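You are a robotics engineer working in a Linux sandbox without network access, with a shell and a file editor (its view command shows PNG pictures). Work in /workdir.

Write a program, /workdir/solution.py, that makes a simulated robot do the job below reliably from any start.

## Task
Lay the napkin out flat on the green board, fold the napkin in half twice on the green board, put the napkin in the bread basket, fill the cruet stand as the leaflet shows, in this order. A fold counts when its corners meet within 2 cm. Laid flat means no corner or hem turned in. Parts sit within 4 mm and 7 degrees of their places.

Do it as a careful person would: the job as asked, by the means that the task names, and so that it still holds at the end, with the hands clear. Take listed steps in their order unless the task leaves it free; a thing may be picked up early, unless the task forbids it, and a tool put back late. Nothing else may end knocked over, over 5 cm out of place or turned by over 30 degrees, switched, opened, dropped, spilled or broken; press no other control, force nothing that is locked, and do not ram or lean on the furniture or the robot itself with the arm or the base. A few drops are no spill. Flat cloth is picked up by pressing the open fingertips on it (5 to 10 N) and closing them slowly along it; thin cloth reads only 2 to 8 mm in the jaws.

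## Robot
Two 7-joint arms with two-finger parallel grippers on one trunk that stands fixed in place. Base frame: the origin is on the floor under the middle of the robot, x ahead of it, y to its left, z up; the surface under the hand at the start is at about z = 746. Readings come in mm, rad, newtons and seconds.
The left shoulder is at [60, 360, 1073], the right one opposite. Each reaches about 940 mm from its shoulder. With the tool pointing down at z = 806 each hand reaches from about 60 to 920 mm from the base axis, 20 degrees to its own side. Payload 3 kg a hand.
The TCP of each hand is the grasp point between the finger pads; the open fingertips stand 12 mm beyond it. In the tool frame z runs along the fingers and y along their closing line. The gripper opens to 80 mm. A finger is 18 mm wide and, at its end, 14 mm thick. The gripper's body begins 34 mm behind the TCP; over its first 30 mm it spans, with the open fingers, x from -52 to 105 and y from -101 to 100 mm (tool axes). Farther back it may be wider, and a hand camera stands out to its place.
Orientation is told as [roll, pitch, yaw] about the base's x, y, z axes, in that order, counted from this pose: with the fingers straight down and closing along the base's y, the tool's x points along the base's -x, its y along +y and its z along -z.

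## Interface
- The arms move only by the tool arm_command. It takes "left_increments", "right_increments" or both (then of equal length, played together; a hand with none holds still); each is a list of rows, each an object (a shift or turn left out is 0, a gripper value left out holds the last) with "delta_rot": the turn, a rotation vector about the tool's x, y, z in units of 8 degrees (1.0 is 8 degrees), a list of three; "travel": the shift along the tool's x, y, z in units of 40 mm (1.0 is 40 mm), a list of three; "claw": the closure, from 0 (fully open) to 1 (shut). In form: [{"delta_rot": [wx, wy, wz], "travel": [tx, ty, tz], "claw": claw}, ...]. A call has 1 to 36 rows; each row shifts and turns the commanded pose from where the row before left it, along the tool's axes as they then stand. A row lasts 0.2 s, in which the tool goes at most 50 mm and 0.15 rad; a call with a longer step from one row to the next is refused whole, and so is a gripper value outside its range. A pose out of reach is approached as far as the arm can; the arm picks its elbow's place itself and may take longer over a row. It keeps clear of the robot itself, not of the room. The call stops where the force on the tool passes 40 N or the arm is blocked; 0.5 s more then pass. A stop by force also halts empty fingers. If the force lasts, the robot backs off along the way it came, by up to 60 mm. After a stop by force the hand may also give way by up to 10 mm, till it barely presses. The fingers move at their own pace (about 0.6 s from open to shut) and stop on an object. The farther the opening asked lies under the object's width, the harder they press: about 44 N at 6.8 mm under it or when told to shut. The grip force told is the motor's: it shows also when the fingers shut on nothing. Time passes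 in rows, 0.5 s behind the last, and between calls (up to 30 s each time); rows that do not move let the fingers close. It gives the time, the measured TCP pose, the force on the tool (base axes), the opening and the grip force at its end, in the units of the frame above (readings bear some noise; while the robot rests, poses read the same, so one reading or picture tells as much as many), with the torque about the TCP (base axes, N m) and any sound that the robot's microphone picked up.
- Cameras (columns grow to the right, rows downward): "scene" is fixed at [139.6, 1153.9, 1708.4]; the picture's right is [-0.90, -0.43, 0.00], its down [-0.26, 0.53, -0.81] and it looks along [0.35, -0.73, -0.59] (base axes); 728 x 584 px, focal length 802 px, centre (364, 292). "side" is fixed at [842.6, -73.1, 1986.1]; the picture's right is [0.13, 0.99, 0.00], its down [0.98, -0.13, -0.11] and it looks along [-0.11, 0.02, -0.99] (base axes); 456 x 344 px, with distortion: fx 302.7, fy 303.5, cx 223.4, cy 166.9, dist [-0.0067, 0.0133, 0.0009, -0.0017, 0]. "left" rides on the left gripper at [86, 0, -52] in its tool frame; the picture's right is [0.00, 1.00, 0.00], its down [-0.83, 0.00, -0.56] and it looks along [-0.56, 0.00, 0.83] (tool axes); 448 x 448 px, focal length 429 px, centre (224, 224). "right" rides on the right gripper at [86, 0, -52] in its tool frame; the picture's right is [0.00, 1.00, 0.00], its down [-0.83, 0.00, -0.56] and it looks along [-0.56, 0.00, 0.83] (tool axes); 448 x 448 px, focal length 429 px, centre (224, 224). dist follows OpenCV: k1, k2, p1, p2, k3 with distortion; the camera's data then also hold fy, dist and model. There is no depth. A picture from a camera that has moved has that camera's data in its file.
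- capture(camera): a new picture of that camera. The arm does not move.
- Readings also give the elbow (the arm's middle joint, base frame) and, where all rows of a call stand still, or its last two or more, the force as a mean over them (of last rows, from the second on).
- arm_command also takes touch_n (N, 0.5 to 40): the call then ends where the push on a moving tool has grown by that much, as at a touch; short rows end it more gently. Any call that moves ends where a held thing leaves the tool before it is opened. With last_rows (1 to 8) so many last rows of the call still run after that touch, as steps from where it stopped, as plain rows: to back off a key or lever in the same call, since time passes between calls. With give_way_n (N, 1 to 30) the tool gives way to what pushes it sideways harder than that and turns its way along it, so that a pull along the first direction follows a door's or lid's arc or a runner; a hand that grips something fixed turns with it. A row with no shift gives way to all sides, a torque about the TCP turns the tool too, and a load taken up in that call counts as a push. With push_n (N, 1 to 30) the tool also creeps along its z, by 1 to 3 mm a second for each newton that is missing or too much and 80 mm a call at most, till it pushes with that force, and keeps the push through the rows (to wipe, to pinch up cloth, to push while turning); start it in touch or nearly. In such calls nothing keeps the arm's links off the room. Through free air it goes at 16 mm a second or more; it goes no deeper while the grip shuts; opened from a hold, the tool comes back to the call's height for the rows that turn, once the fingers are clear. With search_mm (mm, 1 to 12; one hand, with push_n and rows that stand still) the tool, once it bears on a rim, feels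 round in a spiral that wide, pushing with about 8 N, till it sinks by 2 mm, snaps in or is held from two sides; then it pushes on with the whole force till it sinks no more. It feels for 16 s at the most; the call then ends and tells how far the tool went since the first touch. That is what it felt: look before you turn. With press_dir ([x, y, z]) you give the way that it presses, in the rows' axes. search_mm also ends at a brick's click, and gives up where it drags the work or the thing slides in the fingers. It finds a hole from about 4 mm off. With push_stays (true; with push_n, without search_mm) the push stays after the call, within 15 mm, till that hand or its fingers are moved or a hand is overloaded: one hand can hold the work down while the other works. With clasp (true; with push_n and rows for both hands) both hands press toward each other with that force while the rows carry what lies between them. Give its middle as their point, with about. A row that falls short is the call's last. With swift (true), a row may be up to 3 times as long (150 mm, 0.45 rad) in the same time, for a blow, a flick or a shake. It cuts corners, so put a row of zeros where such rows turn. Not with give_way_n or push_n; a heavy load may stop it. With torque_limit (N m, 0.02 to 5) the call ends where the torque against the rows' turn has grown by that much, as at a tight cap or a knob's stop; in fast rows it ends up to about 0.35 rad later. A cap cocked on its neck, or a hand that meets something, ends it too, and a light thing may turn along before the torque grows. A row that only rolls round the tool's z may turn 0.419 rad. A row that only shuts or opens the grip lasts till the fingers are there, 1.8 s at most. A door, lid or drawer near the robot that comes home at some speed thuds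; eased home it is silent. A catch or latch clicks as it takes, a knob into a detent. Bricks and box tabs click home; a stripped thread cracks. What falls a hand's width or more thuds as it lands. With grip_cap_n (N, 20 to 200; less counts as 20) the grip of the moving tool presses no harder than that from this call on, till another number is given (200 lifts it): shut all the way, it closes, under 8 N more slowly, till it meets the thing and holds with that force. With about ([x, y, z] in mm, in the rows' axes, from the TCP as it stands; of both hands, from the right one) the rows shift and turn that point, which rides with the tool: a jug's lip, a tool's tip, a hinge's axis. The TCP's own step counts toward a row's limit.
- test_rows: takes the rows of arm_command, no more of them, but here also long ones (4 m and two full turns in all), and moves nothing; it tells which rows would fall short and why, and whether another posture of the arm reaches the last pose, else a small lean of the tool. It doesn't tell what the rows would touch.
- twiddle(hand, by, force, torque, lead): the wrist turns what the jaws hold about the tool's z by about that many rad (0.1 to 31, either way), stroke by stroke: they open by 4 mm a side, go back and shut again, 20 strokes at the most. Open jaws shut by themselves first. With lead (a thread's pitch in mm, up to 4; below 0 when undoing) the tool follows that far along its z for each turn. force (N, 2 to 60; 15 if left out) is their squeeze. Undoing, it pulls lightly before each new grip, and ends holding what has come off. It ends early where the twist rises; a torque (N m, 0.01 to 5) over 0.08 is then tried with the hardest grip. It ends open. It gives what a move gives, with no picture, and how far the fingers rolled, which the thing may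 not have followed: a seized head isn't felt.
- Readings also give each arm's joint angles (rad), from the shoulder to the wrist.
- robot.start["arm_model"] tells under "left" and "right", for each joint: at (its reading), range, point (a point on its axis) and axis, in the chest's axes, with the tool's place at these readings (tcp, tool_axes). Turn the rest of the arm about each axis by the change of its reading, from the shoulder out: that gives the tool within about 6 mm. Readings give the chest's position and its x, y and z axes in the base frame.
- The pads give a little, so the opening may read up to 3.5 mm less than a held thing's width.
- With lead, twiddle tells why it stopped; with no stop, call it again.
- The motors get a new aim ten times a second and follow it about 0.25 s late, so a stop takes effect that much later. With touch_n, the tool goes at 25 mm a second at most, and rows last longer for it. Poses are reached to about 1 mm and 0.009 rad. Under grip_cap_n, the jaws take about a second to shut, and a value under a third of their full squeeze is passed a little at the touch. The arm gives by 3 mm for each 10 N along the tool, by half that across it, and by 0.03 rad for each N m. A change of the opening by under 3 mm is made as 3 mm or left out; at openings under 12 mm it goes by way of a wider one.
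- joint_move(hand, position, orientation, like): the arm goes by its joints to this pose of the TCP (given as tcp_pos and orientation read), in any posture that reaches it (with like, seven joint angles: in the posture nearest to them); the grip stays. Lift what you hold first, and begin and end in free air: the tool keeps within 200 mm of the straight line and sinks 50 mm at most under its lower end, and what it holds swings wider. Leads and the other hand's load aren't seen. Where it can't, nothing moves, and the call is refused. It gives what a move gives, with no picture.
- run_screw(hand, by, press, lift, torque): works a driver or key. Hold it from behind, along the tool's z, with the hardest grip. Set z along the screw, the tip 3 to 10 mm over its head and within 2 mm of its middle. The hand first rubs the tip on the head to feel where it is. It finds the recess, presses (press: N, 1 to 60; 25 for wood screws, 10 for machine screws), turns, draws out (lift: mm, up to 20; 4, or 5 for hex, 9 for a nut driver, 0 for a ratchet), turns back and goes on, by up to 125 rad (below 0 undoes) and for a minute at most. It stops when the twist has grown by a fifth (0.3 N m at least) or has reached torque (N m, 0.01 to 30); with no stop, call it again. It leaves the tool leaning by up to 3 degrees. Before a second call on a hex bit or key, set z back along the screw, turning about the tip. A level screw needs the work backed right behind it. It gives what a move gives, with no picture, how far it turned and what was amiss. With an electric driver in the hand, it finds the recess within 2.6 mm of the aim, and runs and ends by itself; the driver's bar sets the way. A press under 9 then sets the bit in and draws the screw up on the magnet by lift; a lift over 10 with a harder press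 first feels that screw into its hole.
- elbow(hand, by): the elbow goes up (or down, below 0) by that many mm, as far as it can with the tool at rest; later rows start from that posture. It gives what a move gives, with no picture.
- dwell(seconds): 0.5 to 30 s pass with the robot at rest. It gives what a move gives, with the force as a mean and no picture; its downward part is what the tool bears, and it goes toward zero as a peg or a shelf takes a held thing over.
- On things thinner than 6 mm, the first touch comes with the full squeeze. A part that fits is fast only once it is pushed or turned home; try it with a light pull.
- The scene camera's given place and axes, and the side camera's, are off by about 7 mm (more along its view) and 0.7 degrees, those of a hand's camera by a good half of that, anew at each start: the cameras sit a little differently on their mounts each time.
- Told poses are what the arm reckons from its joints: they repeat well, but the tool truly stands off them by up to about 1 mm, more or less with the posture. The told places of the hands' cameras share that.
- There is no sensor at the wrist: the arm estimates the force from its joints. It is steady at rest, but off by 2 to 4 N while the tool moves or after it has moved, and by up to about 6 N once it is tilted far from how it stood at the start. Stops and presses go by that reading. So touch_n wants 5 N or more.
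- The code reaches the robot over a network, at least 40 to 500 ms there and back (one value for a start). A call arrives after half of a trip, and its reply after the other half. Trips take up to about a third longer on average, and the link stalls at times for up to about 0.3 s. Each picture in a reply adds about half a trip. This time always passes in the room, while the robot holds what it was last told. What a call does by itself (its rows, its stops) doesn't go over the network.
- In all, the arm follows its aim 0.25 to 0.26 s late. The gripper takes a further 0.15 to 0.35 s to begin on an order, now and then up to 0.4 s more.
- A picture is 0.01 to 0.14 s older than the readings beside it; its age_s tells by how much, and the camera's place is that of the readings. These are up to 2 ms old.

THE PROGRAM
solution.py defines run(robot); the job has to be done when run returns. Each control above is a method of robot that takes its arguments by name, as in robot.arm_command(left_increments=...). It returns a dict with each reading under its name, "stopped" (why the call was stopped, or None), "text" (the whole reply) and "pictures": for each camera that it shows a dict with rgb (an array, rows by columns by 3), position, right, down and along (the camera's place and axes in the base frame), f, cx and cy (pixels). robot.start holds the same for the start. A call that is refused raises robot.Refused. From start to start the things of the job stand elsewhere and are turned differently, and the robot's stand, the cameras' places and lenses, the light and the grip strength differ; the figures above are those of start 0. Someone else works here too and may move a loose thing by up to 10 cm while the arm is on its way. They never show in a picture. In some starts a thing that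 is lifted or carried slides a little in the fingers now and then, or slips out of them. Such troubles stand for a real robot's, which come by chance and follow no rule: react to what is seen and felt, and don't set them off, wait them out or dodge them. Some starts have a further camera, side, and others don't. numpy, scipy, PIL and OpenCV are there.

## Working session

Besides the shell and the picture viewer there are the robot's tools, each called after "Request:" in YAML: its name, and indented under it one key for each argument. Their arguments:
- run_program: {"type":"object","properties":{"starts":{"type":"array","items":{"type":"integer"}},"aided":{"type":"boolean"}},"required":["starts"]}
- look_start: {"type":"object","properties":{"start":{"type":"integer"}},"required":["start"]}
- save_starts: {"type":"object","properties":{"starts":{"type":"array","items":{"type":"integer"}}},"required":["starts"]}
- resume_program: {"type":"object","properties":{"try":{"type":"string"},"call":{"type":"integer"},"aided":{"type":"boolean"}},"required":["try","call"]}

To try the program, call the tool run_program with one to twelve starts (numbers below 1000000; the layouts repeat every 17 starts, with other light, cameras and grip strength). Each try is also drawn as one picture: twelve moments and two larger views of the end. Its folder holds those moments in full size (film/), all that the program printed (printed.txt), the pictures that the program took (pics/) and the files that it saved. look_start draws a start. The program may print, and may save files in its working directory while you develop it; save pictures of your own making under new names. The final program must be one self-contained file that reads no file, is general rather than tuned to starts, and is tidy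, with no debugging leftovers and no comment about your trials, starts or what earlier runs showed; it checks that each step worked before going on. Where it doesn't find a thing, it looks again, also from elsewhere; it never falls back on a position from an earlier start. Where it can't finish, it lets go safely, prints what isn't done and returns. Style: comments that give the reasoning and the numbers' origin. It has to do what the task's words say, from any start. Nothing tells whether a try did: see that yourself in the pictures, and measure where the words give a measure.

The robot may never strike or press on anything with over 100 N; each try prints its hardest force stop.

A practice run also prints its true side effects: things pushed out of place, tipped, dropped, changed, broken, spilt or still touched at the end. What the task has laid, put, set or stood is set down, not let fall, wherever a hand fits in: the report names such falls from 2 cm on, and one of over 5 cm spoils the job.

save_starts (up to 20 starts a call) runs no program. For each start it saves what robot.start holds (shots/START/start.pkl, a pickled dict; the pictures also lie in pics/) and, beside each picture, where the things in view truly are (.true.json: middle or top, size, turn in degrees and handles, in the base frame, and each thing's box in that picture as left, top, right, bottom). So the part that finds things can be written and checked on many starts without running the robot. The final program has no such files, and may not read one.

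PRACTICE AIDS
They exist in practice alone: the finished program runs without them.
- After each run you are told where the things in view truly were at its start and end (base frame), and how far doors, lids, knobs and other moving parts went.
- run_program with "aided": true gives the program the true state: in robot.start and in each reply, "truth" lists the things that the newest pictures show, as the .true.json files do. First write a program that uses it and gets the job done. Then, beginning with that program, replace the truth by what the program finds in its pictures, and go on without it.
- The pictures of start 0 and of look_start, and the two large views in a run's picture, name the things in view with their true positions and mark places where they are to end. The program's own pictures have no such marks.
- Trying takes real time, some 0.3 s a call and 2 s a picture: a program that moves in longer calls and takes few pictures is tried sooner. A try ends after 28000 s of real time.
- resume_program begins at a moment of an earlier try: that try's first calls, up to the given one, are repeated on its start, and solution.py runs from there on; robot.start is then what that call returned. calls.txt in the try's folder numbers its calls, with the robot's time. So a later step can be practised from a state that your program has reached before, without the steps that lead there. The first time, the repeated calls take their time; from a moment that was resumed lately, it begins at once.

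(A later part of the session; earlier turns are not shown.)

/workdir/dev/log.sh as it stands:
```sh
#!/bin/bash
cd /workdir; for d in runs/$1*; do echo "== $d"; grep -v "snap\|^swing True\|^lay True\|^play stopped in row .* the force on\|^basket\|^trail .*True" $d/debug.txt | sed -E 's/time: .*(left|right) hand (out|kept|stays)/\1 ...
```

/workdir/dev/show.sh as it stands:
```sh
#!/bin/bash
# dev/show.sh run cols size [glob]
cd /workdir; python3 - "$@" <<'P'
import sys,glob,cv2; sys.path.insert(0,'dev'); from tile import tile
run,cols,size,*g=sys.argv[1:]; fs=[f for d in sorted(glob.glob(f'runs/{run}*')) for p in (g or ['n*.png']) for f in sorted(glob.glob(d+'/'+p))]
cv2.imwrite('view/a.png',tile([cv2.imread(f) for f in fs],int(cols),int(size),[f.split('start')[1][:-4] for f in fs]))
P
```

Request:
run_program:
  starts: [8,10,2,4,7,16]
  aided: true

```text
start 8: the program ran to its end; ended at 245 s after 97 calls; force stops 0; side effects: napkin is still touched; picture: runs/068_start8/film.png
truly, at the start (base frame, mm): napkin middle [607.0, -441.0, 756.0], its own corners [[656.0, -415.0, 741.0], [699.0, -469.0, 749.0], [631.0, -557.0, 741.0], [491.0, -367.0, 743.0]], 32% lying open; green board top [695.0, -60.0, 746.0], turned 90.0 degrees; bread basket top [930.0, -409.0, 745.0], turned -93.0 degrees; cruet stand middle [802.0, 292.0, 796.0], turned -20.0 degrees; oil cruet middle [637.0, 192.0, 810.0], turned 117.0 degrees; chilli oil bottle middle [563.0, 221.0, 789.0], turned 71.0 degrees; vinegar cruet middle [582.0, 325.0, 810.0], turned -96.0 degrees; salt shaker middle [634.0, 258.0, 773.0], turned -62.0 degrees; toothpick holder middle [822.0, 442.0, 771.0], turned -64.0 degrees; pepper shaker middle [703.0, 167.0, 773.0], turned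 -72.0 degrees; cruet stand leaflet middle [1032.0, 272.0, 873.0], turned -94.0 degrees
truly, at the end (base frame, mm): napkin middle [742.0, -76.0, 753.0], its own corners [[829.0, 45.0, 757.0], [851.0, -174.0, 747.0], [586.0, -128.0, 747.0], [636.0, 25.0, 749.0]], 39% lying open; green board top [695.0, -60.0, 746.0], turned 90.0 degrees; bread basket top [930.0, -409.0, 745.0], turned -93.0 degrees; cruet stand middle [802.0, 292.0, 796.0], turned -20.0 degrees; oil cruet middle [637.0, 192.0, 810.0], turned 117.0 degrees; chilli oil bottle middle [563.0, 221.0, 789.0], turned 71.0 degrees; vinegar cruet middle [582.0, 325.0, 810.0], turned -96.0 degrees; salt shaker middle [634.0, 258.0, 773.0], turned -62.0 degrees; toothpick holder middle [822.0, 442.0, 771.0], turned -64.0 degrees; pepper shaker middle [703.0, 167.0, 773.0], turned -72.0 degrees; cruet stand leaflet middle [1032.0, 272.0, 873.0], turned -94.0 degrees; bread basket middle [930.0, -409.0, 760.0], turned -93.0 degrees

start 10: the program ran to its end; ended at 246 s after 94 calls; force stops 2, the hardest at 40 N; side effects: napkin is still touched; picture: runs/068_start10/film.png
truly, at the start (base frame, mm): napkin middle [404.0, -351.0, 756.0], its own corners [[445.0, -323.0, 741.0], [507.0, -377.0, 742.0], [435.0, -461.0, 741.0], [297.0, -278.0, 741.0]], 28% lying open; green board top [495.0, -10.0, 746.0], turned 90.0 degrees; bread basket top [742.0, -357.0, 745.0], turned -70.0 degrees; cruet stand middle [601.0, 306.0, 796.0], turned 109.0 degrees; oil cruet middle [494.0, 487.0, 810.0], turned 157.0 degrees; chilli oil bottle middle [312.0, 235.0, 789.0], turned -155.0 degrees; vinegar cruet middle [318.0, 295.0, 810.0], turned -21.0 degrees; salt shaker middle [368.0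, 222.0, 773.0], turned 136.0 degrees; toothpick holder middle [398.0, 298.0, 771.0], turned -5.0 degrees; pepper shaker middle [375.0, 361.0, 773.0], turned -111.0 degrees; cruet stand leaflet middle [807.0, 253.0, 873.0], turned -88.0 degrees; bread basket middle [742.0, -357.0, 760.0], turned -70.0 degrees
truly, at the end (base frame, mm): napkin middle [368.0, -235.0, 754.0], its own corners [[420.0, -258.0, 741.0], [259.0, -65.0, 741.0], [480.0, -210.0, 747.0], [413.0, -420.0, 741.0]], 52% lying open; green board top [495.0, -10.0, 746.0], turned 90.0 degrees; bread basket top [742.0, -357.0, 745.0], turned -70.0 degrees; cruet stand middle [601.0, 306.0, 796.0], turned 109.0 degrees; oil cruet middle [494.0, 487.0, 810.0], turned 157.0 degrees; chilli oil bottle middle [312.0, 235.0, 789.0], turned -155.0 degrees; vinegar cruet middle [318.0, 295.0, 810.0], turned -21.0 degrees; salt shaker middle [368.0, 222.0, 773.0], turned 136.0 degrees; toothpick holder middle [398.0, 298.0, 771.0], turned -5.0 degrees; pepper shaker middle [375.0, 361.0, 773.0], turned -111.0 degrees; bread basket middle [742.0, -357.0, 760.0], turned -70.0 degrees

start 2: the program ran to its end; ended at 282 s after 88 calls; force stops 0; side effects: none; picture: runs/068_start2/film.png
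truly, at the start (base frame, mm): napkin middle [582.0, -439.0, 754.0], its own corners [[635.0, -415.0, 741.0], [669.0, -494.0, 741.0], [516.0, -598.0, 741.0], [518.0, -307.0, 743.0]], 41% lying open; green board top [645.0, -60.0, 746.0], turned 90.0 degrees; bread basket top [864.0, -440.0, 745.0], turned -100.0 degrees; cruet stand middle [769.0, 334.0, 796.0], turned -94.0 degrees; oil cruet middle [607.0, 317.0, 810.0], turned 13.0 degrees; chilli oil bottle middle [558.0, 374.0, 789.0], turned -102.0 degrees; vinegar cruet middle [568.0, 180.0, 810.0], turned -47.0 degrees; salt shaker middle [675.0, 189.0, 773.0], turned -64.0 degrees; toothpick holder middle [649.0, 467.0, 771.0], turned 41.0 degrees; pepper shaker middle [465.0, 176.0, 773.0], turned -46.0 degrees; cruet stand leaflet middle [973.0, 258.0, 873.0], turned -90.0 degrees; bread basket middle [864.0, -440.0, 760.0], turned -100.0 degrees
truly, at the end (base frame, mm): napkin middle [649.0, -83.0, 747.0], its own corners [[811.0, 82.0, 750.0], [490.0, 73.0, 747.0], [481.0, -245.0, 747.0], [815.0, -252.0, 750.0]], 100% lying open; green board top [645.0, -60.0, 746.0], turned 90.0 degrees; bread basket top [864.0, -440.0, 745.0], turned -100.0 degrees; cruet stand middle [769.0, 334.0, 796.0], turned -94.0 degrees; oil cruet middle [607.0, 317.0, 810.0], turned 13.0 degrees; chilli oil bottle middle [558.0, 374.0, 789.0], turned -102.0 degrees; vinegar cruet middle [568.0, 180.0, 810.0], turned -47.0 degrees; salt shaker middle [675.0, 189.0, 773.0], turned -64.0 degrees; toothpick holder middle [649.0, 467.0, 771.0], turned 41.0 degrees; pepper shaker middle [465.0, 176.0, 773.0], turned -46.0 degrees

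start 4: the program ran to its end; ended at 382 s after 131 calls; force stops 2, the hardest at 47 N; side effects: napkin is still touched; picture: runs/068_start4/film.png
truly, at the start (base frame, mm): napkin middle [497.0, -403.0, 755.0], its own corners [[542.0, -359.0, 741.0], [591.0, -427.0, 747.0], [527.0, -516.0, 741.0], [419.0, -317.0, 741.0]], 31% lying open; green board top [545.0, -60.0, 746.0], turned 90.0 degrees; bread basket top [844.0, -408.0, 745.0], turned -91.0 degrees; cruet stand middle [630.0, 273.0, 796.0], turned -90.0 degrees; oil cruet middle [438.0, 336.0, 810.0], turned 83.0 degrees; chilli oil bottle middle [513.0, 283.0, 789.0], turned -121.0 degrees; vinegar cruet middle [620.0, 450.0, 810.0], turned -86.0 degrees; salt shaker middle [517.0, 190.0, 773.0], turned -171.0 degrees; toothpick holder middle [549.0, 450.0, 771.0], turned -160.0 degrees; pepper shaker middle [424.0, 243.0, 773.0], turned 43.0 degrees; cruet stand leaflet middle [865.0, 140.0, 873.0], turned -87.0 degrees; bread basket middle [844.0, -408.0, 760.0], turned -91.0 degrees
truly, at the end (base frame, mm): napkin middle [558.0, -93.0, 757.0], its own corners [[552.0, -204.0, 748.0], [511.0, -212.0, 761.0], [528.0, 48.0, 751.0], [589.0, 33.0, 747.0]], 29% lying open; green board top [545.0, -60.0, 746.0], turned 90.0 degrees; bread basket top [844.0, -408.0, 745.0], turned -91.0 degrees; cruet stand middle [630.0, 273.0, 796.0], turned -90.0 degrees; oil cruet middle [438.0, 336.0, 810.0], turned 83.0 degrees; chilli oil bottle middle [513.0, 283.0, 789.0], turned -121.0 degrees; vinegar cruet middle [620.0, 450.0, 810.0], turned -86.0 degrees; salt shaker middle [517.0, 190.0, 773.0], turned -171.0 degrees; toothpick holder middle [549.0, 450.0, 771.0],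 turned -160.0 degrees; pepper shaker middle [424.0, 243.0, 773.0], turned 43.0 degrees; cruet stand leaflet middle [865.0, 140.0, 873.0], turned -87.0 degrees; bread basket middle [844.0, -408.0, 760.0], turned -91.0 degrees

start 7: the program ran to its end; ended at 325 s after 119 calls; force stops 1, the hardest at 40 N; side effects: napkin is still touched; picture: runs/068_start7/film.png
truly, at the start (base frame, mm): napkin middle [613.0, -379.0, 755.0], its own corners [[641.0, -347.0, 741.0], [701.0, -369.0, 772.0], [670.0, -507.0, 741.0], [503.0, -347.0, 741.0]], 33% lying open; green board top [695.0, -10.0, 746.0], turned 90.0 degrees; bread basket top [915.0, -361.0, 745.0], turned -62.0 degrees; cruet stand middle [783.0, 392.0, 796.0], turned 13.0 degrees; oil cruet middle [640.0, 255.0, 810.0], turned -175.0 degrees; chilli oil bottle middle [613.0, 344.0, 789.0], turned -44.0 degrees; vinegar cruet middle [539.0, 330.0, 810.0], turned -125.0 degrees; salt shaker middle [851.0, 228.0, 773.0], turned -7.0 degrees; toothpick holder middle [582.0, 250.0, 771.0], turned -168.0 degrees; pepper shaker middle [624.0, 407.0, 773.0], turned -138.0 degrees
truly, at the end (base frame, mm): napkin middle [592.0, -87.0, 749.0], its own corners [[551.0, 103.0, 750.0], [700.0, -98.0, 747.0], [577.0, -312.0, 741.0], [626.0, -74.0, 752.0]], 46% lying open; green board top [695.0, -10.0, 746.0], turned 90.0 degrees; bread basket top [915.0, -361.0, 745.0], turned -62.0 degrees; cruet stand middle [783.0, 392.0, 796.0], turned 13.0 degrees; oil cruet middle [640.0, 255.0, 810.0], turned -175.0 degrees; chilli oil bottle middle [613.0, 344.0, 789.0], turned -44.0 degrees; vinegar cruet middle [539.0, 330.0, 810.0], turned -125.0 degrees; salt shaker middle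 [851.0, 228.0, 773.0], turned -7.0 degrees; toothpick holder middle [582.0, 250.0, 771.0], turned -168.0 degrees; pepper shaker middle [624.0, 407.0, 773.0], turned -138.0 degrees; bread basket middle [915.0, -361.0, 760.0], turned -62.0 degrees

start 16: the program ran to its end; ended at 119 s after 55 calls; force stops 0; side effects: napkin is still touched; picture: runs/068_start16/film.png
truly, at the start (base frame, mm): napkin middle [571.0, -260.0, 756.0], its own corners [[596.0, -230.0, 741.0], [670.0, -297.0, 741.0], [579.0, -342.0, 741.0], [483.0, -182.0, 741.0]], 28% lying open; green board top [645.0, 90.0, 746.0], turned 90.0 degrees; bread basket top [895.0, -249.0, 745.0], turned -67.0 degrees; cruet stand middle [776.0, 441.0, 796.0], turned -65.0 degrees; oil cruet middle [617.0, 487.0, 810.0], turned -84.0 degrees; chilli oil bottle middle [486.0, 433.0, 789.0], turned -134.0 degrees; vinegar cruet middle [518.0, 325.0, 810.0], turned -37.0 degrees; salt shaker middle [595.0, 378.0, 773.0], turned 79.0 degrees; toothpick holder middle [441.0, 320.0, 771.0], turned 23.0 degrees; pepper shaker middle [642.0, 601.0, 773.0], turned -170.0 degrees; bread basket middle [895.0, -249.0, 760.0], turned -67.0 degrees
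truly, at the end (base frame, mm): napkin middle [534.0, -181.0, 754.0], its own corners [[459.0, -29.0, 747.0], [512.0, -27.0, 747.0], [582.0, -202.0, 742.0], [497.0, -166.0, 741.0]], 34% lying open; green board top [645.0, 90.0, 746.0], turned 90.0 degrees; bread basket top [895.0, -249.0, 745.0], turned -67.0 degrees; cruet stand middle [776.0, 441.0, 796.0], turned -65.0 degrees; oil cruet middle [617.0, 487.0, 810.0], turned -84.0 degrees; chilli oil bottle middle [486.0, 433.0, 789.0], turned -134.0 degrees; vinegar cruet middle [518.0, 325.0, 810.0], turned -37.0 degrees; salt shaker middle [595.0, 378.0, 773.0], turned 79.0 degrees; toothpick holder middle [441.0, 320.0, 771.0], turned 23.0 degrees; pepper shaker middle [642.0, 601.0, 773.0], turned -170.0 degrees; bread basket middle [895.0, -249.0, 760.0], turned -67.0 degrees
```

```bash
cd /workdir; dev/show.sh 068 9 220; dev/log.sh 068 190
```

```text
== runs/068_start10
t 11.5 area 0.27 [] [[0.80 1] [0.66 0] [0.51 None] [0.49 None]] [220 190] [51 36]
  !! 10 stopped in row 4 (right hand): the force on the tool passed its limit at 40 N (the readings are from after the stop); the commanded pose is now the measured one [] [[360 500 1090] [-
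  !! 11 stopped in row 5 (right hand): the force on the tool passed its limit at 40 N (the readings are from after the stop); the commanded pose is now the measured one [] [[360 500 1090] [-
take {right:[[304 -282] 0.80 [325 -313 754 35 -13.1 -9.2] 22.1]}
t 42 area 0.10 [right] [[0.75 1] [0.74 0] [0.50 None] [0.49 None]] [227 109] [39 51]
t 58 area 0.34 [] [[0.76 0] [0.73 1] [0.53 None] [0.46 None]] [211 248] [73 40]
take {right:[[425 -530] 0.76 [407 -498 754 27.9] 1.10]}
  !! 32  [left hand out of reach, approached as far as the arm can: row 22 (row 22: the arm would meet the other arm; short by 11.0 mm and 0.052 rad)] [[318 -19.0 1174] [0.78 -0.47 0.29 2.36
  !! 33  [left hand out of reach, approached as far as the arm can: row 1 (row 1: the arm would meet the other arm; short by 37.0 mm and 0.105 rad)] [[318 -19.0 1174] [0.78 -0.47 0.29 2.36 -
  !! 34  [left hand out of reach, approached as far as the arm can: row 1 (row 1: the arm would meet the other arm; short by 13.0 mm and 0.105 rad)] [[318 -18.9 1174] [0.78 -0.47 0.29 2.36 -
  !! 35  [left hand out of reach, approached as far as the arm can: row 1 (row 1: the arm would meet the other arm; short by 29.0 mm and 0.122 rad)] [[318 -18.9 1174] [0.78 -0.47 0.29 2.36 -
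  !! 38  [left hand out of reach, approached as far as the arm can: row 1 (row 1: the arm would meet the other arm; short by 16.0 mm and 0.017 rad)] [[402 -36 1195] [0.79 -0.32 0.18 2.23 -0.
  !! 42  [left hand out of reach, approached as far as the arm can: row 25 (row 25: the arm would meet the other arm; short by 17.0 mm and 0.07 rad)] [[510 -158 1162] [-0.14 0.33 1.17 1.79 -
  !! 43  [left hand out of reach, approached as far as the arm can: row 2 (row 2: the arm would meet the other arm; short by 18.0 mm and 0.087 rad)] [[508 -177 1162] [-0.21 0.65 1.46 1.72 -1
t 115 area 0.08 [right] [[0.57 None] [0.49 None] [0.49 None] [0.38 None]] [91 160] [48 39]
t 134 area 0.33 [] [[0.69 1] [0.65 0] [0.53 None] [0.46 None]] [207 249] [69 39]
take {right:[[419 -518] 0.65 [402 -485 754 26.9] 3.1]}
t 167 area 0.28 [right] [[0.74 1] [0.49 None] [0.42 None] [0.26 None]] [216 205] [33 45]
  !! 62  [left hand out of reach, approached as far as the arm can: row 4 (row 4: the arm would meet the other arm; short by 17.0 mm and 0.122 rad)] [[322 -141 1149] [-0.22 0.84 1.88 1.98 -1
take stopped the left hand fell short by 363 mm {left:[460 -75 760 -14.7]}
t 173 area 0.27 [right] [[0.74 1] [0.62 0] [0.42 None] [0.16 None]] [215 221] [46 55]
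  !! 66  [left hand out of reach, approached as far as the arm can: row 5 (row 5: the arm would meet the other arm; short by 16.0 mm and 0.122 rad)] [[337 -132 1139] [-0.26 0.85 1.88 2.00 -1
take stopped the left hand fell short by 349 mm {left:[461 -69 760 -13.3]}
t 178 area 0.28 [right] [[0.74 1] [0.55 None] [0.43 None] [0.16 None]] [216 216] [41 55]
  !! 70  [left hand out of reach, approached as far as the arm can: row 2 (row 2: the arm would meet the other arm; short by 23.0 mm and 0.035 rad)] [[337 -140 1141] [-0.23 0.88 1.87 1.97 -1
take stopped the left hand fell short by 352 mm {left:[466 -79 760 -165]}
t 183 area 0.27 [right] [[0.74 1] [0.57 None] [0.42 None] [0.17 None]] [215 217] [42 55]
t 203 area 0.44 [] [[0.76 1] [0.73 1] [0.61 0] [0.48 None]] [206 387] [108 88]
take {left:[[479 -49] 0.73 [471 -85 760 -193] 3.4] right:[[280 -203] 0.76 [320 -191 760 -44 5.7 -5.6] 3.8]}
t 228 area 0.32 [right] [[0.71 1] [0.54 None] [0.51 None] [0.48 None]] [144 384] [63 46]
GIVEUP the napkin does not lie flat
== runs/068_start16
t 12.5 area 0.26 [] [[0.58 None] [0.51 None] [0.50 None] [0.48 None]] [222 177] [45 25.8]
take {right:[[450 -284] 0.58 [487 -286 754 -94] 2.20]}
  !! 17  [left hand out of reach, approached as far as the arm can: row 27 (row 27: the arm would meet the other arm; short by 9.0 mm and 0.052 rad)] [[456 -41 1192] [0.77 -0.20 0.13 2.12 -0
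t 52 area 0.24 [right] [[0.82 2] [0.58 None] [0.49 None] [0.43 None]] [191 190] [45 28.1]
  !! 19  [left hand out of reach, approached as far as the arm can: row 27 (row 27: the arm would meet the other arm; short by 7.0 mm and 0.07 rad)] [[470 -50 886] [0.72 0.34 0.07 2.16 -0.17
take stopped the left hand fell short by 67 mm {left:[473 -52 760 39]}
  !! 20  [left hand out of reach, approached as far as the arm can: row 1 (row 1: the arm would meet the other arm; short by 16.0 mm and 0.0 rad)] [[471 -49 887] [0.72 0.33 0.07 2.16 -0.17 0
  !! 21  [left hand out of reach, approached as far as the arm can: row 6 (row 6: the arm would meet the other arm; short by 6.0 mm and 0.052 rad)] [[465 -66 949] [0.69 0.22 0.15 2.16 -0.31 
  !! 22  [left hand out of reach, approached as far as the arm can: row 1 (row 1: the arm would meet the other arm; short by 14.0 mm and 0.122 rad)] [[464 -66 949] [0.69 0.22 0.15 2.16 -0.31
  !! 23  [left hand out of reach, approached as far as the arm can: row 1 (row 1: the arm would meet the other arm; short by 10.0 mm and 0.105 rad)] [[465 -65 950] [0.69 0.22 0.15 2.16 -0.31
  !! 24  [left hand out of reach, approached as far as the arm can: row 1 (row 1: the arm would meet the other arm; short by 13.0 mm and 0.122 rad)] [[464 -65 950] [0.69 0.22 0.15 2.16 -0.31
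t 70 area 0.19 [right] [[0.70 2] [0.56 None]] [184 166] [43 40]
take {left:[[450 -21.0] 0.70 [468 -44 760 38] 0.00]}
play None [left] {left:[481 -61 781 39 -0.24 -0.34]}
  !! 32  [left hand out of reach, approached as far as the arm can: row 3 (row 3: the arm would meet the other arm; short by 7.0 mm and 0.07 rad)] [[479 -64 812] [0.77 0.54 0.03 2.06 -0.07 0
  !! 33  [left hand out of reach, approached as far as the arm can: row 1 (row 1: the arm would meet the other arm; short by 14.0 mm and 0.122 rad)] [[479 -64 812] [0.77 0.54 0.03 2.06 -0.07
  !! 34  [left hand out of reach, approached as far as the arm can: row 1 (row 1: the arm would meet the other arm; short by 17.0 mm and 0.105 rad)] [[479 -64 812] [0.77 0.54 0.03 2.06 -0.07
  !! 35  [left hand out of reach, approached as far as the arm can: row 1 (row 1: the arm would meet the other arm; short by 17.0 mm and 0.122 rad)] [[479 -64 812] [0.77 0.54 0.03 2.06 -0.07
  !! 36  [left hand out of reach, approached as far as the arm can: row 1 (row 1: the arm would meet the other arm; short by 17.0 mm and 0.122 rad)] [[479 -64 812] [0.77 0.54 0.03 2.06 -0.07
  !! 37  [left hand out of reach, approached as far as the arm can: row 1 (row 1: the arm would meet the other arm; short by 15.0 mm and 0.122 rad)] [[479 -64 812] [0.77 0.54 0.03 2.06 -0.07
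  !! 38  [left hand out of reach, approached as far as the arm can: row 1 (row 1: the arm would meet the other arm; short by 19.0 mm and 0.105 rad)] [[479 -64 812] [0.77 0.54 0.03 2.06 -0.07
  !! 39  [left hand out of reach, approached as far as the arm can: row 2 (row 2: the arm would meet the other arm; short by 12.0 mm and 0.07 rad)] [[487 -55 835] [1.98 1.43 -1.42 1.97 1.50 
  !! 40  [left hand out of reach, approached as far as the arm can: row 1 (row 1: the arm would meet the other arm; short by 45.0 mm and 0.0 rad)] [[487 -55 835] [1.98 1.43 -1.42 1.97 1.50 1
  !! 41  [left hand out of reach, approached as far as the arm can: row 1 (row 1: the arm would meet the other arm; short by 44.0 mm and 0.0 rad)] [[487 -55 835] [1.98 1.43 -1.42 1.97 1.50 1
  !! 42  [left hand out of reach, approached as far as the arm can: row 11 (row 11: the arm would meet the other arm; short by 4.0 mm and 0.035 rad)] [[450 -56 976] [2.21 0.53 -1.38 2.25 0.4
  !! 43  [left hand out of reach, approached as far as the arm can: row 4 (row 4: the arm would meet the other arm; short by 13.0 mm and 0.087 rad)] [[441 -10.9 996] [2.42 0.74 -1.62 2.36 0.
  !! 44  [left hand out of reach, approached as far as the arm can: row 1 (row 1: the arm would meet the other arm; short by 24.0 mm and 0.105 rad)] [[441 -10.9 996] [2.42 0.74 -1.62 2.36 0.
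  !! 45  [left hand out of reach, approached as far as the arm can: row 1 (row 1: the arm would meet the other arm; short by 28.0 mm and 0.105 rad)] [[441 -10.9 996] [2.42 0.74 -1.62 2.36 0.
  !! 46  [left hand out of reach, approached as far as the arm can: row 1 (row 1: the arm would meet the other arm; short by 43.0 mm and 0.105 rad)] [[441 -10.9 996] [2.42 0.74 -1.62 2.36 0.
  !! 47  [left hand out of reach, approached as far as the arm can: row 1 (row 1: the arm would meet the other arm; short by 34.0 mm and 0.105 rad)] [[441 -10.9 996] [2.42 0.74 -1.62 2.36 0.
  !! 48  [left hand out of reach, approached as far as the arm can: row 1 (row 1: the arm would meet the other arm; short by 14.0 mm and 0.105 rad)] [[441 -11.0 998] [2.42 0.74 -1.62 2.36 0.
  !! 49  [left hand out of reach, approached as far as the arm can: row 1 (row 1: the arm would meet the other arm; short by 14.0 mm and 0.122 rad)] [[441 -10.9 998] [2.42 0.74 -1.62 2.36 0.
  !! 50  [left hand out of reach, approached as far as the arm can: row 1 (row 1: the arm would meet the other arm; short by 21.0 mm and 0.122 rad)] [[441 -10.9 998] [2.42 0.74 -1.62 2.36 0.
  !! 51  [left hand out of reach, approached as far as the arm can: row 1 (row 1: the arm would meet the other arm; short by 18.0 mm and 0.122 rad)] [[441 -10.9 998] [2.42 0.74 -1.62 2.36 0.
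  !! 52  [left hand out of reach, approached as far as the arm can: row 2 (row 2: the arm would meet the other arm; short by 26.0 mm and 0.087 rad)] [[473 -0.30 1017] [2.34 0.81 -1.64 2.30 0
  !! 53  [left hand out of reach, approached as far as the arm can: row 1 (row 1: the arm would meet the other arm; short by 25.0 mm and 0.122 rad)] [[473 -0.30 1017] [2.34 0.81 -1.64 2.30 0
  !! 54  [left hand out of reach, approached as far as the arm can: row 5 (row 5: joint 7 at its end (1 is at the shoulder); short by 29.0 mm and 0.087 rad)] [[609 49 1100] [1.79 1.50 -1.92 
  !! 55  [left hand out of reach, approached as far as the arm can: row 1 (row 1: joint 7 at its end (1 is at the shoulder); short by 34.0 mm and 0.122 rad)] [[609 49 1100] [1.79 1.50 -1.92 
GIVEUP the napkin is not to be seen
== runs/068_start2
t 13.2 area 0.38 [] [[0.78 1] [0.73 0] [0.43 None] [0.43 None]] [257 230] [77 47]
take {left:[[515 -303] 0.78 [513 -345 754 -30 20.7 -12.2] 2.30] right:[[517 -591] 0.73 [521 -554 754 -6.2] 0.00]}
play None [right] {left:[508 -366 775 -29.9 20.1 -11.7] right:[521 -530 774 -6.5 0.74 -0.60]}
t 37 area 0.31 [left] [[0.63 0] [0.49 None] [0.42 None] [0.41 None]] [256 178] [46 36]
take {right:[[516 -584] 0.63 [522 -548 754 -9.5] 0.00]}
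play None [right] {right:[525 -525 775 -9.7 0.37 -0.88]}
t 59 area 0.31 [left] [[0.64 0] [0.48 None] [0.44 None] [0.41 None]] [255 178] [48 38]
take {right:[[511 -581] 0.64 [516 -544 754 3.1] 11.0]}
swing False {left:[770 45 764 -90 7.8 7.8] right:[770 -206 764 60]}
span 214 [[-0.50 -2.40 0.70] [-1.10 3.3 -1.60]] [2.30 1.90]
t 108 area 0.61 [] [[0.88 1] [0.55 None] [0.51 None] [0.29 None]] [332 267] [50 53]
  !! 37  [left hand out of reach, approached as far as the arm can: row 32 (row 32: the arm would meet the other arm; short by 12.0 mm and 0.0 rad)] [[507 -1.80 833] [0.18 0.52 0.49 2.11 -0.
take stopped the left hand fell short by 13 mm {left:[509 -3.5 760 -130] right:[564 -205 760 -28.4]}
t 131 area 0.61 [] [[0.87 1] [0.53 None] [0.52 None] [0.28 None]] [332 267] [50 54]
take {left:[[480 20.1] 0.53 [503 1.00 760 -130] 1.90] right:[[546 -239] 0.87 [559 -213 760 -27.4] 2.30]}
span 208 [[-0.60 -2.40 0.60] [1.20 3.2 -0.30]] [1.90 2.30]
t 178 area 0.78 [] [[0.87 0] [0.82 1] [0.76 2] [0.60 1]] [340 292] [44 38]
take {left:[[453 -211] 0.82 [479 -185 760 -46 5.6 -5.7] 2.30] right:[[787 -215] 0.87 [760 -190 760 47] 1.90]}
span 274 [[-1.20 -4.8 0.10] [-0.10 4.2 0.60]] [2.30 1.50]
t 226 area 1.00 [] [[0.87 1] [0.78 2]] [335 344] [23.7 8.7]
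take {left:[[775 82] 0.78 [748 56 760 -45] 1.90] right:[[777 -248] 0.87 [749 -222 760 47] 2.30]}
span 260 [[0.30 -2.60 0.50] [-1.20 4.8 1.20]] [1.90 2.30]
t 273 area 1.02 [] [[0.89 0] [0.86 1] [0.79 2] [0.65 1]] [340 340] [16.8 5.5]
== runs/068_start4
t 11.9 area 0.30 [] [[0.74 0] [0.73 1] [0.49 None] [0.43 None]] [202 235] [65 49]
take {left:[[417 -317] 0.73 [441 -348 754 -123 -13.1 -20.1] 1.70] right:[[528 -513] 0.74 [505 -485 754 39] 0.00]}
  !! 12 stopped in row 3 (right hand): the held thing left the tool; the commanded pose is now the measured one [] [[454 -360 778] [0.88 1.26 0.25 0.91 0.21 0.80 -1.39]] [[497 -474 773] [-0.
play stopped in row 3 (right hand): the held thing left the tool; [right] {left:[454 -360 778 -125 -11.9 -22.1] right:[497 -474 773 37 -2.46 3.0]}
t 32 area 0.17 [left] [[0.68 0] [0.38 None]] [225 147] [69 63]
take {right:[[530 -504] 0.68 [500 -483 754 55 4.6 6.6] 2.00]}
swing False {left:[670 45 764 -195] right:[670 -206 764 45]}
  !! 20 stopped in row 15 (right hand): the force on the tool passed its limit at 47 N (the readings are from after the stop) (hand on the other arm); the commanded pose is now the measured 
t 70 area 0.22 [] [[0.58 None] [0.57 None] [0.54 None] [0.52 None]] [137 239] [47 47]
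take {right:[[624 -111] 0.58 [592 -92 760 59] 2.60]}
t 102 area 0.16 [right] [[0.61 0] [0.56 None] [0.44 None] [0.43 None]] [114 216] [37 25.6]
take {left:[[438 -149] 0.61 [427 -184 760 -17.0] 3.0]}
span 250 [[2.10 -3.7 -0.20] [-1.10 4.3 0.30]] [3.0 2.60]
t 145 area 0.34 [] [[0.89 0] [0.71 0] [0.47 None] [0.41 None]] [182 316] [90 68]
  !! 57 stopped in row 10 (right hand): the arm was blocked (forearm on the other arm); the commanded pose is now the measured one [] [[699 21.9 757] [-1.94 -1.39 2.05 1.33 1.26 1.15 -0.45]]
take {left:[[729 55] 0.71 [701 27.4 760 -25.4] 4.6] right:[[660 -216] 0.38 [673 -182 760 -20.2] 2.30]}
  !! 58 stopped in row 2 (left hand): the arm was blocked (forearm on the other arm); the commanded pose is now the measured one [] [[699 21.6 759] [-1.94 -1.39 2.05 1.33 1.26 1.15 -0.45]] [
play stopped in row 2 (left hand): the arm was blocked (forearm o [left] {left:[699 21.6 759 -24.4 0.67 -0.18] right:[679 -174 763 -20.7 -1.70 -2.54]}
  !! 59 stopped in row 2 (left hand): the arm was blocked (arm near the other arm); the commanded pose is now the measured one [] [[697 19.4 765] [-2.07 -1.18 2.34 1.38 0.93 0.96 -0.40]] [[6
t 169 area 0.23 [right] [[0.88 0] [0.65 0] [0.46 None] [0.38 None]] [171 217] [68 49]
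take {left:[[594 92] 0.88 [616 59 760 53] 2.00]}
swing False {right:[670 -206 764 45] left:[670 45 764 -15.0]}
span 313 [[-0.10 -1.80 1.50] [1.30 1.70 0.10]] [2.30 2.30]
lay False {right:[670 -258 764 45] left:[670 45 764 -15.0]}
t 218 area 0.39 [] [[0.89 1] [0.71 0] [0.60 1] [0.58 None]] [229 339] [114 95]
take {left:[[678 62] 0.71 [678 25.3 760 0.11] 1.70] right:[[482 -65] 0.89 [516 -82 760 54] 2.30]}
  !! 83 stopped in row 15 (left hand): the held thing left the tool; the commanded pose is now the measured one [] [[544 30 1076] [-0.42 0.23 1.09 1.91 -0.23 1.13 1.54]] [[545 -210 1075] [-1
play stopped in row 15 (left hand): the held thing left the tool; [left] {left:[544 30 1076 45 0.20 0.20] right:[545 -210 1075 120 -0.23 -0.40]}
span 240 [[1.00 -0.10 1.00] [0.70 -0.30 -1.30]] [0.00 2.30]
t 258 area 0.36 [right] [[0.67 0] [0.63 1] [0.38 None]] [196 330] [98 71]
take {left:[[320 -272] 0.67 [357 -277 754 -98 -1.18 -7.9] 3.6]}
swing False {right:[670 -206 764 198] left:[670 45 764 -213]}
  !! 93 stopped in row 18 (left hand): the force on the tool passed its limit at 40 N (the readings are from after the stop); the commanded pose is now the measured one [] [[544 1.80 1075] [
t 297 area 0.23 [] [[0.68 0] [0.64 0] [0.49 None] [0.49 None]] [120 270] [41 22.3]
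take {left:[[627 33] 0.64 [603 4.4 760 -40] 2.60] right:[[548 -221] 0.49 [535 -185 760 29.9] 2.60]}
  !! 107 stopped in row 2 (right hand): the arm was blocked (forearm on the other arm); the commanded pose is now the measured one [] [[590 -3.3 792] [-0.08 0.90 0.75 1.78 -0.80 0.81 0.37]] 
play stopped in row 2 (right hand): the arm was blocked (forearm  [] {left:[590 -3.3 792 -40 -0.85 -0.56] right:[528 -175 794 29.6 0.06 1.29]}
  !! 108 stopped in row 1 (left hand): the arm was blocked (arm near the other arm); the commanded pose is now the measured one [] [[591 -3.5 793] [-0.08 0.90 0.75 1.77 -0.80 0.81 0.36]] [[5
  !! 111  [left hand out of reach, approached as far as the arm can: row 2 (row 2: the arm would meet the other arm; short by 9.0 mm and 0.0 rad)] [[602 21.0 915] [-0.24 0.69 0.91 1.82 -0.63
t 326 area 0.41 [] [[0.76 0] [0.57 None] [0.54 None] [0.38 None]] [188 433] [95 65]
  !! 118 stopped in row 11 (right hand): the arm was blocked (forearm on the other arm); the commanded pose is now the measured one [] [[544 9.4 763] [-0.28 1.04 0.95 1.91 -1.17 0.88 -1.53]]
take {left:[[521 56] 0.76 [532 20.4 760 -163] 2.00] right:[[487 -200] 0.54 [519 -181 760 -60] 2.30]}
  !! 119 stopped in row 3 (left hand): the arm was blocked (arm near the other arm); the commanded pose is now the measured one [] [[544 9.2 770] [-0.29 1.03 0.96 1.92 -1.15 0.88 -1.54]] [[5
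play stopped in row 3 (left hand): the arm was blocked (arm near  [] {left:[544 9.2 770 -163 0.35 0.23] right:[535 -179 769 -61 1.85 1.03]}
swing False {left:[395 45 764 -135] right:[395 -206 764 -45]}
  !! 120 stopped in row 3 (left hand): the arm was blocked (arm near the other arm); the commanded pose is now the measured one [] [[543 8.5 794] [-0.31 0.98 0.99 1.94 -1.11 0.89 -1.54]] [[5
play stopped in row 3 (left hand): the arm was blocked (arm near  [] {left:[543 8.5 794 -162 0.69 0.10] right:[535 -179 793 -60 2.09 1.20]}
t 364 area 0.32 [] [[0.82 1] [0.77 0] [0.58 None] [0.45 None]] [135 324] [54 37]
take {left:[[528 66] 0.77 [540 32 760 19.1] 0.00] right:[[496 -262] 0.82 [510 -227 760 -20.9] 2.30]}
play None [left] {left:[548 12.1 783 19.4 -0.20 -0.98] right:[516 -206 781 -20.5 -0.05 0.20]}
GIVEUP the napkin does not lie flat
== runs/068_start7
t 11.4 area 0.32 [] [[0.79 0] [0.66 0] [0.45 None] [0.42 None]] [221 220] [56 52]
take {right:[[667 -509] 0.79 [640 -483 754 46] 0.00]}
play None [right] {right:[624 -468 773 46 0.32 0.33]}
t 32 area 0.33 [] [[0.73 0] [0.61 0] [0.50 None] [0.42 None]] [227 212] [71 58]
take {right:[[667 -498] 0.73 [640 -473 754 48] 0.00]}
play None [right] {right:[623 -457 773 47 -1.27 0.24]}
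t 52 area 0.33 [] [[0.71 0] [0.58 None] [0.58 None] [0.46 None]] [229 210] [75 56]
take {right:[[479 -347] 0.58 [516 -351 754 -96] 2.10]}
  !! 33  [left hand out of reach, approached as far as the arm can: row 26 (row 26: the arm would meet the other arm; short by 14.0 mm and 0.07 rad)] [[499 -114 1188] [0.13 0.10 0.82 1.81 -0
t 88 area 0.26 [right] [[0.52 None] [0.47 None] [0.45 None] [0.37 None]] [143 284] [66 48]
  !! 35  [left hand out of reach, approached as far as the arm can: row 1 (row 1: the arm would meet the other arm; short by 32.0 mm and 0.087 rad)] [[498 -113 1187] [0.13 0.09 0.82 1.81 -0.
take stopped the left hand fell short by 369 mm {left:[536 -108 760 -119]}
  !! 37  [left hand out of reach, approached as far as the arm can: row 1 (row 1: the arm would meet the other arm; short by 20.0 mm and 0.035 rad)] [[478 -128 1224] [0.16 0.08 0.84 1.73 -0.
  !! 38  [left hand out of reach, approached as far as the arm can: row 1 (row 1: the arm would meet the other arm; short by 36.0 mm and 0.087 rad)] [[478 -128 1224] [0.16 0.08 0.84 1.73 -0.
  !! 39  [left hand out of reach, approached as far as the arm can: row 1 (row 1: the arm would meet the other arm; short by 11.0 mm and 0.07 rad)] [[479 -131 1223] [0.16 0.09 0.85 1.73 -0.6
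  !! 40  [left hand out of reach, approached as far as the arm can: row 1 (row 1: the arm would meet the other arm; short by 43.0 mm and 0.052 rad)] [[479 -131 1223] [0.16 0.09 0.85 1.73 -0.
t 97 area 0.22 [right] [[0.56 None] [0.51 None] [0.46 None] [0.38 None]] [143 244] [66 49]
take {left:[[503 -91] 0.56 [541 -102 760 -87] 2.40]}
span 372 [[0.40 -5.0 0.30] [-1.70 3.2 1.20]] [2.40 2.10]
t 135 area 0.39 [left] [[0.88 0] [0.53 None] [0.43 None]] [222 333] [131 100]
take {right:[[739 -69] 0.88 [702 -71 760 93] 0.00]}
play None [right] {right:[680 -72 779 92 -1.18 -0.45]}
t 151 area 0.39 [left] [[0.72 0] [0.54 None] [0.41 None]] [214 340] [125 96]
take {right:[[728 -67] 0.72 [691 -70 760 95] 2.10]}
span 232 [[1.10 -1.50 -1.30] [-1.80 0.60 0.00]] [2.40 2.10]
t 194 area 0.83 [] [[0.83 0] [0.79 1] [0.50 None] [0.35 None]] [332 304] [23.3 27.5]
take {left:[[537 100] 0.50 [565 76 760 -131] 1.80] right:[[545 -192] 0.79 [569 -164 760 -40] 2.10]}
span 275 [[0.20 -3.1 -1.70] [-0.80 1.10 0.10]] [1.80 2.10]
t 241 area 0.99 [] [[0.84 0] [0.76 1]] [336 338] [13.5 4.0]
take {right:[[830 -186] 0.84 [803 -161 760 48] 1.80]}
t 270 area 0.35 [right] [[0.80 2] [0.54 None] [0.50 None] [0.38 None]] [158 353] [61 36]
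take {left:[[619 9.9] 0.80 [615 -27.0 760 -5.4] 0.00]}
play None [left] {left:[614 -48 779 -5.6 0.39 -0.15]}
t 291 area 0.34 [right] [[0.62 2] [0.54 None] [0.53 None] [0.37 None]] [157 334] [54 33]
take {left:[[618 -5.3] 0.62 [612 -42 760 -8.3] 2.10]}
span 408 [[1.40 -6.0 -1.20] [-1.70 2.60 0.20]] [2.70 1.80]
  !! 118 stopped in row 12 (right hand): the force on the tool passed its limit at 40 N (the readings are from after the stop); the commanded pose is now the measured one [] [[546 98 764] [-
GIVEUP the napkin does not lie flat
== runs/068_start8
t 12.5 area 0.30 [] [[0.71 1] [0.68 0] [0.53 None] [0.48 None]] [235 197] [80 51]
take {right:[[627 -549] 0.68 [604 -520 754 39] 2.20]}
t 46 area 0.43 [right] [[0.84 2] [0.80 1] [0.52 None] [0.48 None]] [200 356] [107 84]
take {left:[[542 -177] 0.80 [557 -211 760 24.2] 2.20]}
swing False {right:[820 -206 764 45] left:[820 45 764 -45 22.0 0.00]}
span 247 [[1.90 -0.20 1.80] [-0.50 2.50 -0.70]] [2.20 1.60]
t 91 area 0.45 [] [[0.90 1] [0.58 None] [0.52 None] [0.46 None]] [270 262] [86 54]
take {right:[[586 -125] 0.90 [619 -109 760 -64] 2.20]}
t 124 area 0.37 [right] [[0.86 1] [0.65 2] [0.44 None] [0.37 None]] [220 256] [81 54]
take {left:[[453 -223] 0.65 [488 -233 754 -107] 0.00]}
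play None [left] {left:[509 -241 779 -107 1.17 0.30]}
t 139 area 0.34 [right] [[0.85 1] [0.69 2] [0.63 1] [0.43 None]] [226 222] [59 41]
take {left:[[447 -228] 0.69 [478 -257 754 18.5] 2.20]}
span 199 [[-0.60 -2.20 -0.50] [0.20 4.6 0.30]] [2.10 2.20]
lay False {right:[820 -170 764 45] left:[820 19.5 764 -90 22.0 0.00]}
t 184 area 0.40 [] [[0.88 1] [0.76 1] [0.73 2] [0.51 None]] [283 255] [78 56]
take {left:[[842 71] 0.73 [829 36 760 -190 15.8 -2.81] 1.60] right:[[566 -137] 0.76 [595 -115 760 -52] 0.00]}
play None [right] {left:[827 13.9 780 -190 16.0 -3.7] right:[612 -103 781 -52 -0.65 -0.00]}
t 211 area 0.57 [left] [[0.70 1] [0.44 None] [0.40 None] [0.37 None]] [316 353] [108 83]
  !! 74  [right hand out of reach, approached as far as the arm can: row 1 (row 1: the arm would meet the other arm; short by 25.0 mm and 0.0 rad)] [[827 13.4 781] [0.40 1.30 0.06 0.81 -0.16
take stopped the right hand fell short by 24 mm {right:[606 -100 760 -55]}
  !! 75  [right hand out of reach, approached as far as the arm can: row 1 (row 1: the arm would meet the other arm; short by 16.0 mm and 0.0 rad)] [[826 13.7 780] [0.40 1.30 0.06 0.81 -0.16
  !! 76  [right hand out of reach, approached as far as the arm can: row 1 (row 1: the arm would meet the other arm; short by 44.0 mm and 0.0 rad)] [[826 13.7 780] [0.40 1.30 0.06 0.81 -0.16
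  !! 77  [right hand out of reach, approached as far as the arm can: row 1 (row 1: the arm would meet the other arm; short by 30.0 mm and 0.07 rad)] [[826 13.7 780] [0.40 1.30 0.06 0.81 -0.1
  !! 78  [right hand out of reach, approached as far as the arm can: row 1 (row 1: the arm would meet the other arm; short by 45.0 mm and 0.0 rad)] [[826 13.7 780] [0.40 1.30 0.06 0.81 -0.16
  !! 79  [right hand out of reach, approached as far as the arm can: row 1 (row 1: the arm would meet the other arm; short by 45.0 mm and 0.0 rad)] [[826 13.7 780] [0.40 1.30 0.06 0.81 -0.16
  !! 80  [right hand out of reach, approached as far as the arm can: row 4 (row 4: the arm would meet the other arm; short by 6.0 mm and 0.035 rad)] [[826 13.7 780] [0.40 1.30 0.06 0.81 -0.1
  !! 81  [right hand out of reach, approached as far as the arm can: row 1 (row 1: the arm would meet the other arm; short by 21.0 mm and 0.105 rad)] [[826 13.7 780] [0.40 1.30 0.06 0.81 -0.
  !! 82  [right hand out of reach, approached as far as the arm can: row 1 (row 1: the arm would meet the other arm; short by 16.0 mm and 0.122 rad)] [[826 13.7 780] [0.40 1.30 0.06 0.81 -0.
  !! 83  [right hand out of reach, approached as far as the arm can: row 1 (row 1: the arm would meet the other arm; short by 19.0 mm and 0.122 rad)] [[826 13.7 780] [0.40 1.30 0.06 0.81 -0.
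  !! 84  [right hand out of reach, approached as far as the arm can: row 17 (row 17: joint 7 at its end (1 is at the shoulder); short by 24.0 mm and 0.105 rad)] [[827 13.7 780] [0.40 1.30 0.
  !! 86  [right hand out of reach, approached as far as the arm can: row 1 (row 1: joint 2, 7 at its end (1 is at the shoulder); short by 31.0 mm and 0.017 rad)] [[827 13.7 780] [0.40 1.30 0
  !! 87  [right hand out of reach, approached as far as the arm can: row 1 (row 1: joint 7 at its end (1 is at the shoulder); short by 36.0 mm and 0.07 rad)] [[826 13.8 780] [0.40 1.30 0.06 
  !! 88  [right hand out of reach, approached as far as the arm can: row 1 (row 1: joint 7 at its end (1 is at the shoulder); short by 39.0 mm and 0.017 rad)] [[827 13.7 780] [0.40 1.30 0.06
  !! 89  [right hand out of reach, approached as far as the arm can: row 1 (row 1: joint 7 at its end (1 is at the shoulder); short by 38.0 mm and 0.035 rad)] [[827 13.7 780] [0.40 1.30 0.06
  !! 90  [right hand out of reach, approached as far as the arm can: row 1 (row 1: joint 7 at its end (1 is at the shoulder); short by 38.0 mm and 0.017 rad)] [[827 13.8 781] [0.40 1.30 0.06
  !! 91  [right hand out of reach, approached as far as the arm can: row 1 (row 1: joint 2, 7 at its end (1 is at the shoulder); short by 12.0 mm and 0.0 rad)] [[826 13.9 780] [0.40 1.30 0.0
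  !! 92  [right hand out of reach, approached as far as the arm can: row 1 (row 1: joint 2, 7 at its end (1 is at the shoulder); short by 40.0 mm and 0.087 rad)] [[827 13.7 781] [0.40 1.30 0
  !! 93  [right hand out of reach, approached as far as the arm can: row 1 (row 1: joint 2, 7 at its end (1 is at the shoulder); short by 40.0 mm and 0.035 rad)] [[827 13.8 781] [0.40 1.30 0
  !! 94  [right hand out of reach, approached as far as the arm can: row 1 (row 1: joint 2, 7 at its end (1 is at the shoulder); short by 39.0 mm and 0.017 rad)] [[827 13.7 781] [0.40 1.30 0
  !! 95  [right hand out of reach, approached as far as the arm can: row 1 (row 1: joint 2, 7 at its end (1 is at the shoulder); short by 40.0 mm and 0.017 rad)] [[827 13.7 781] [0.40 1.30 0
  !! 96  [right hand out of reach, approached as far as the arm can: row 1 (row 1: joint 2, 7 at its end (1 is at the shoulder); short by 41.0 mm and 0.052 rad)] [[827 13.8 781] [0.40 1.30 0
  !! 97  [right hand out of reach, approached as far as the arm can: row 1 (row 1: joint 2, 7 at its end (1 is at the shoulder); short by 38.0 mm and 0.035 rad)] [[827 13.7 781] [0.40 1.30 0
GIVEUP the napkin is not to be seen
```

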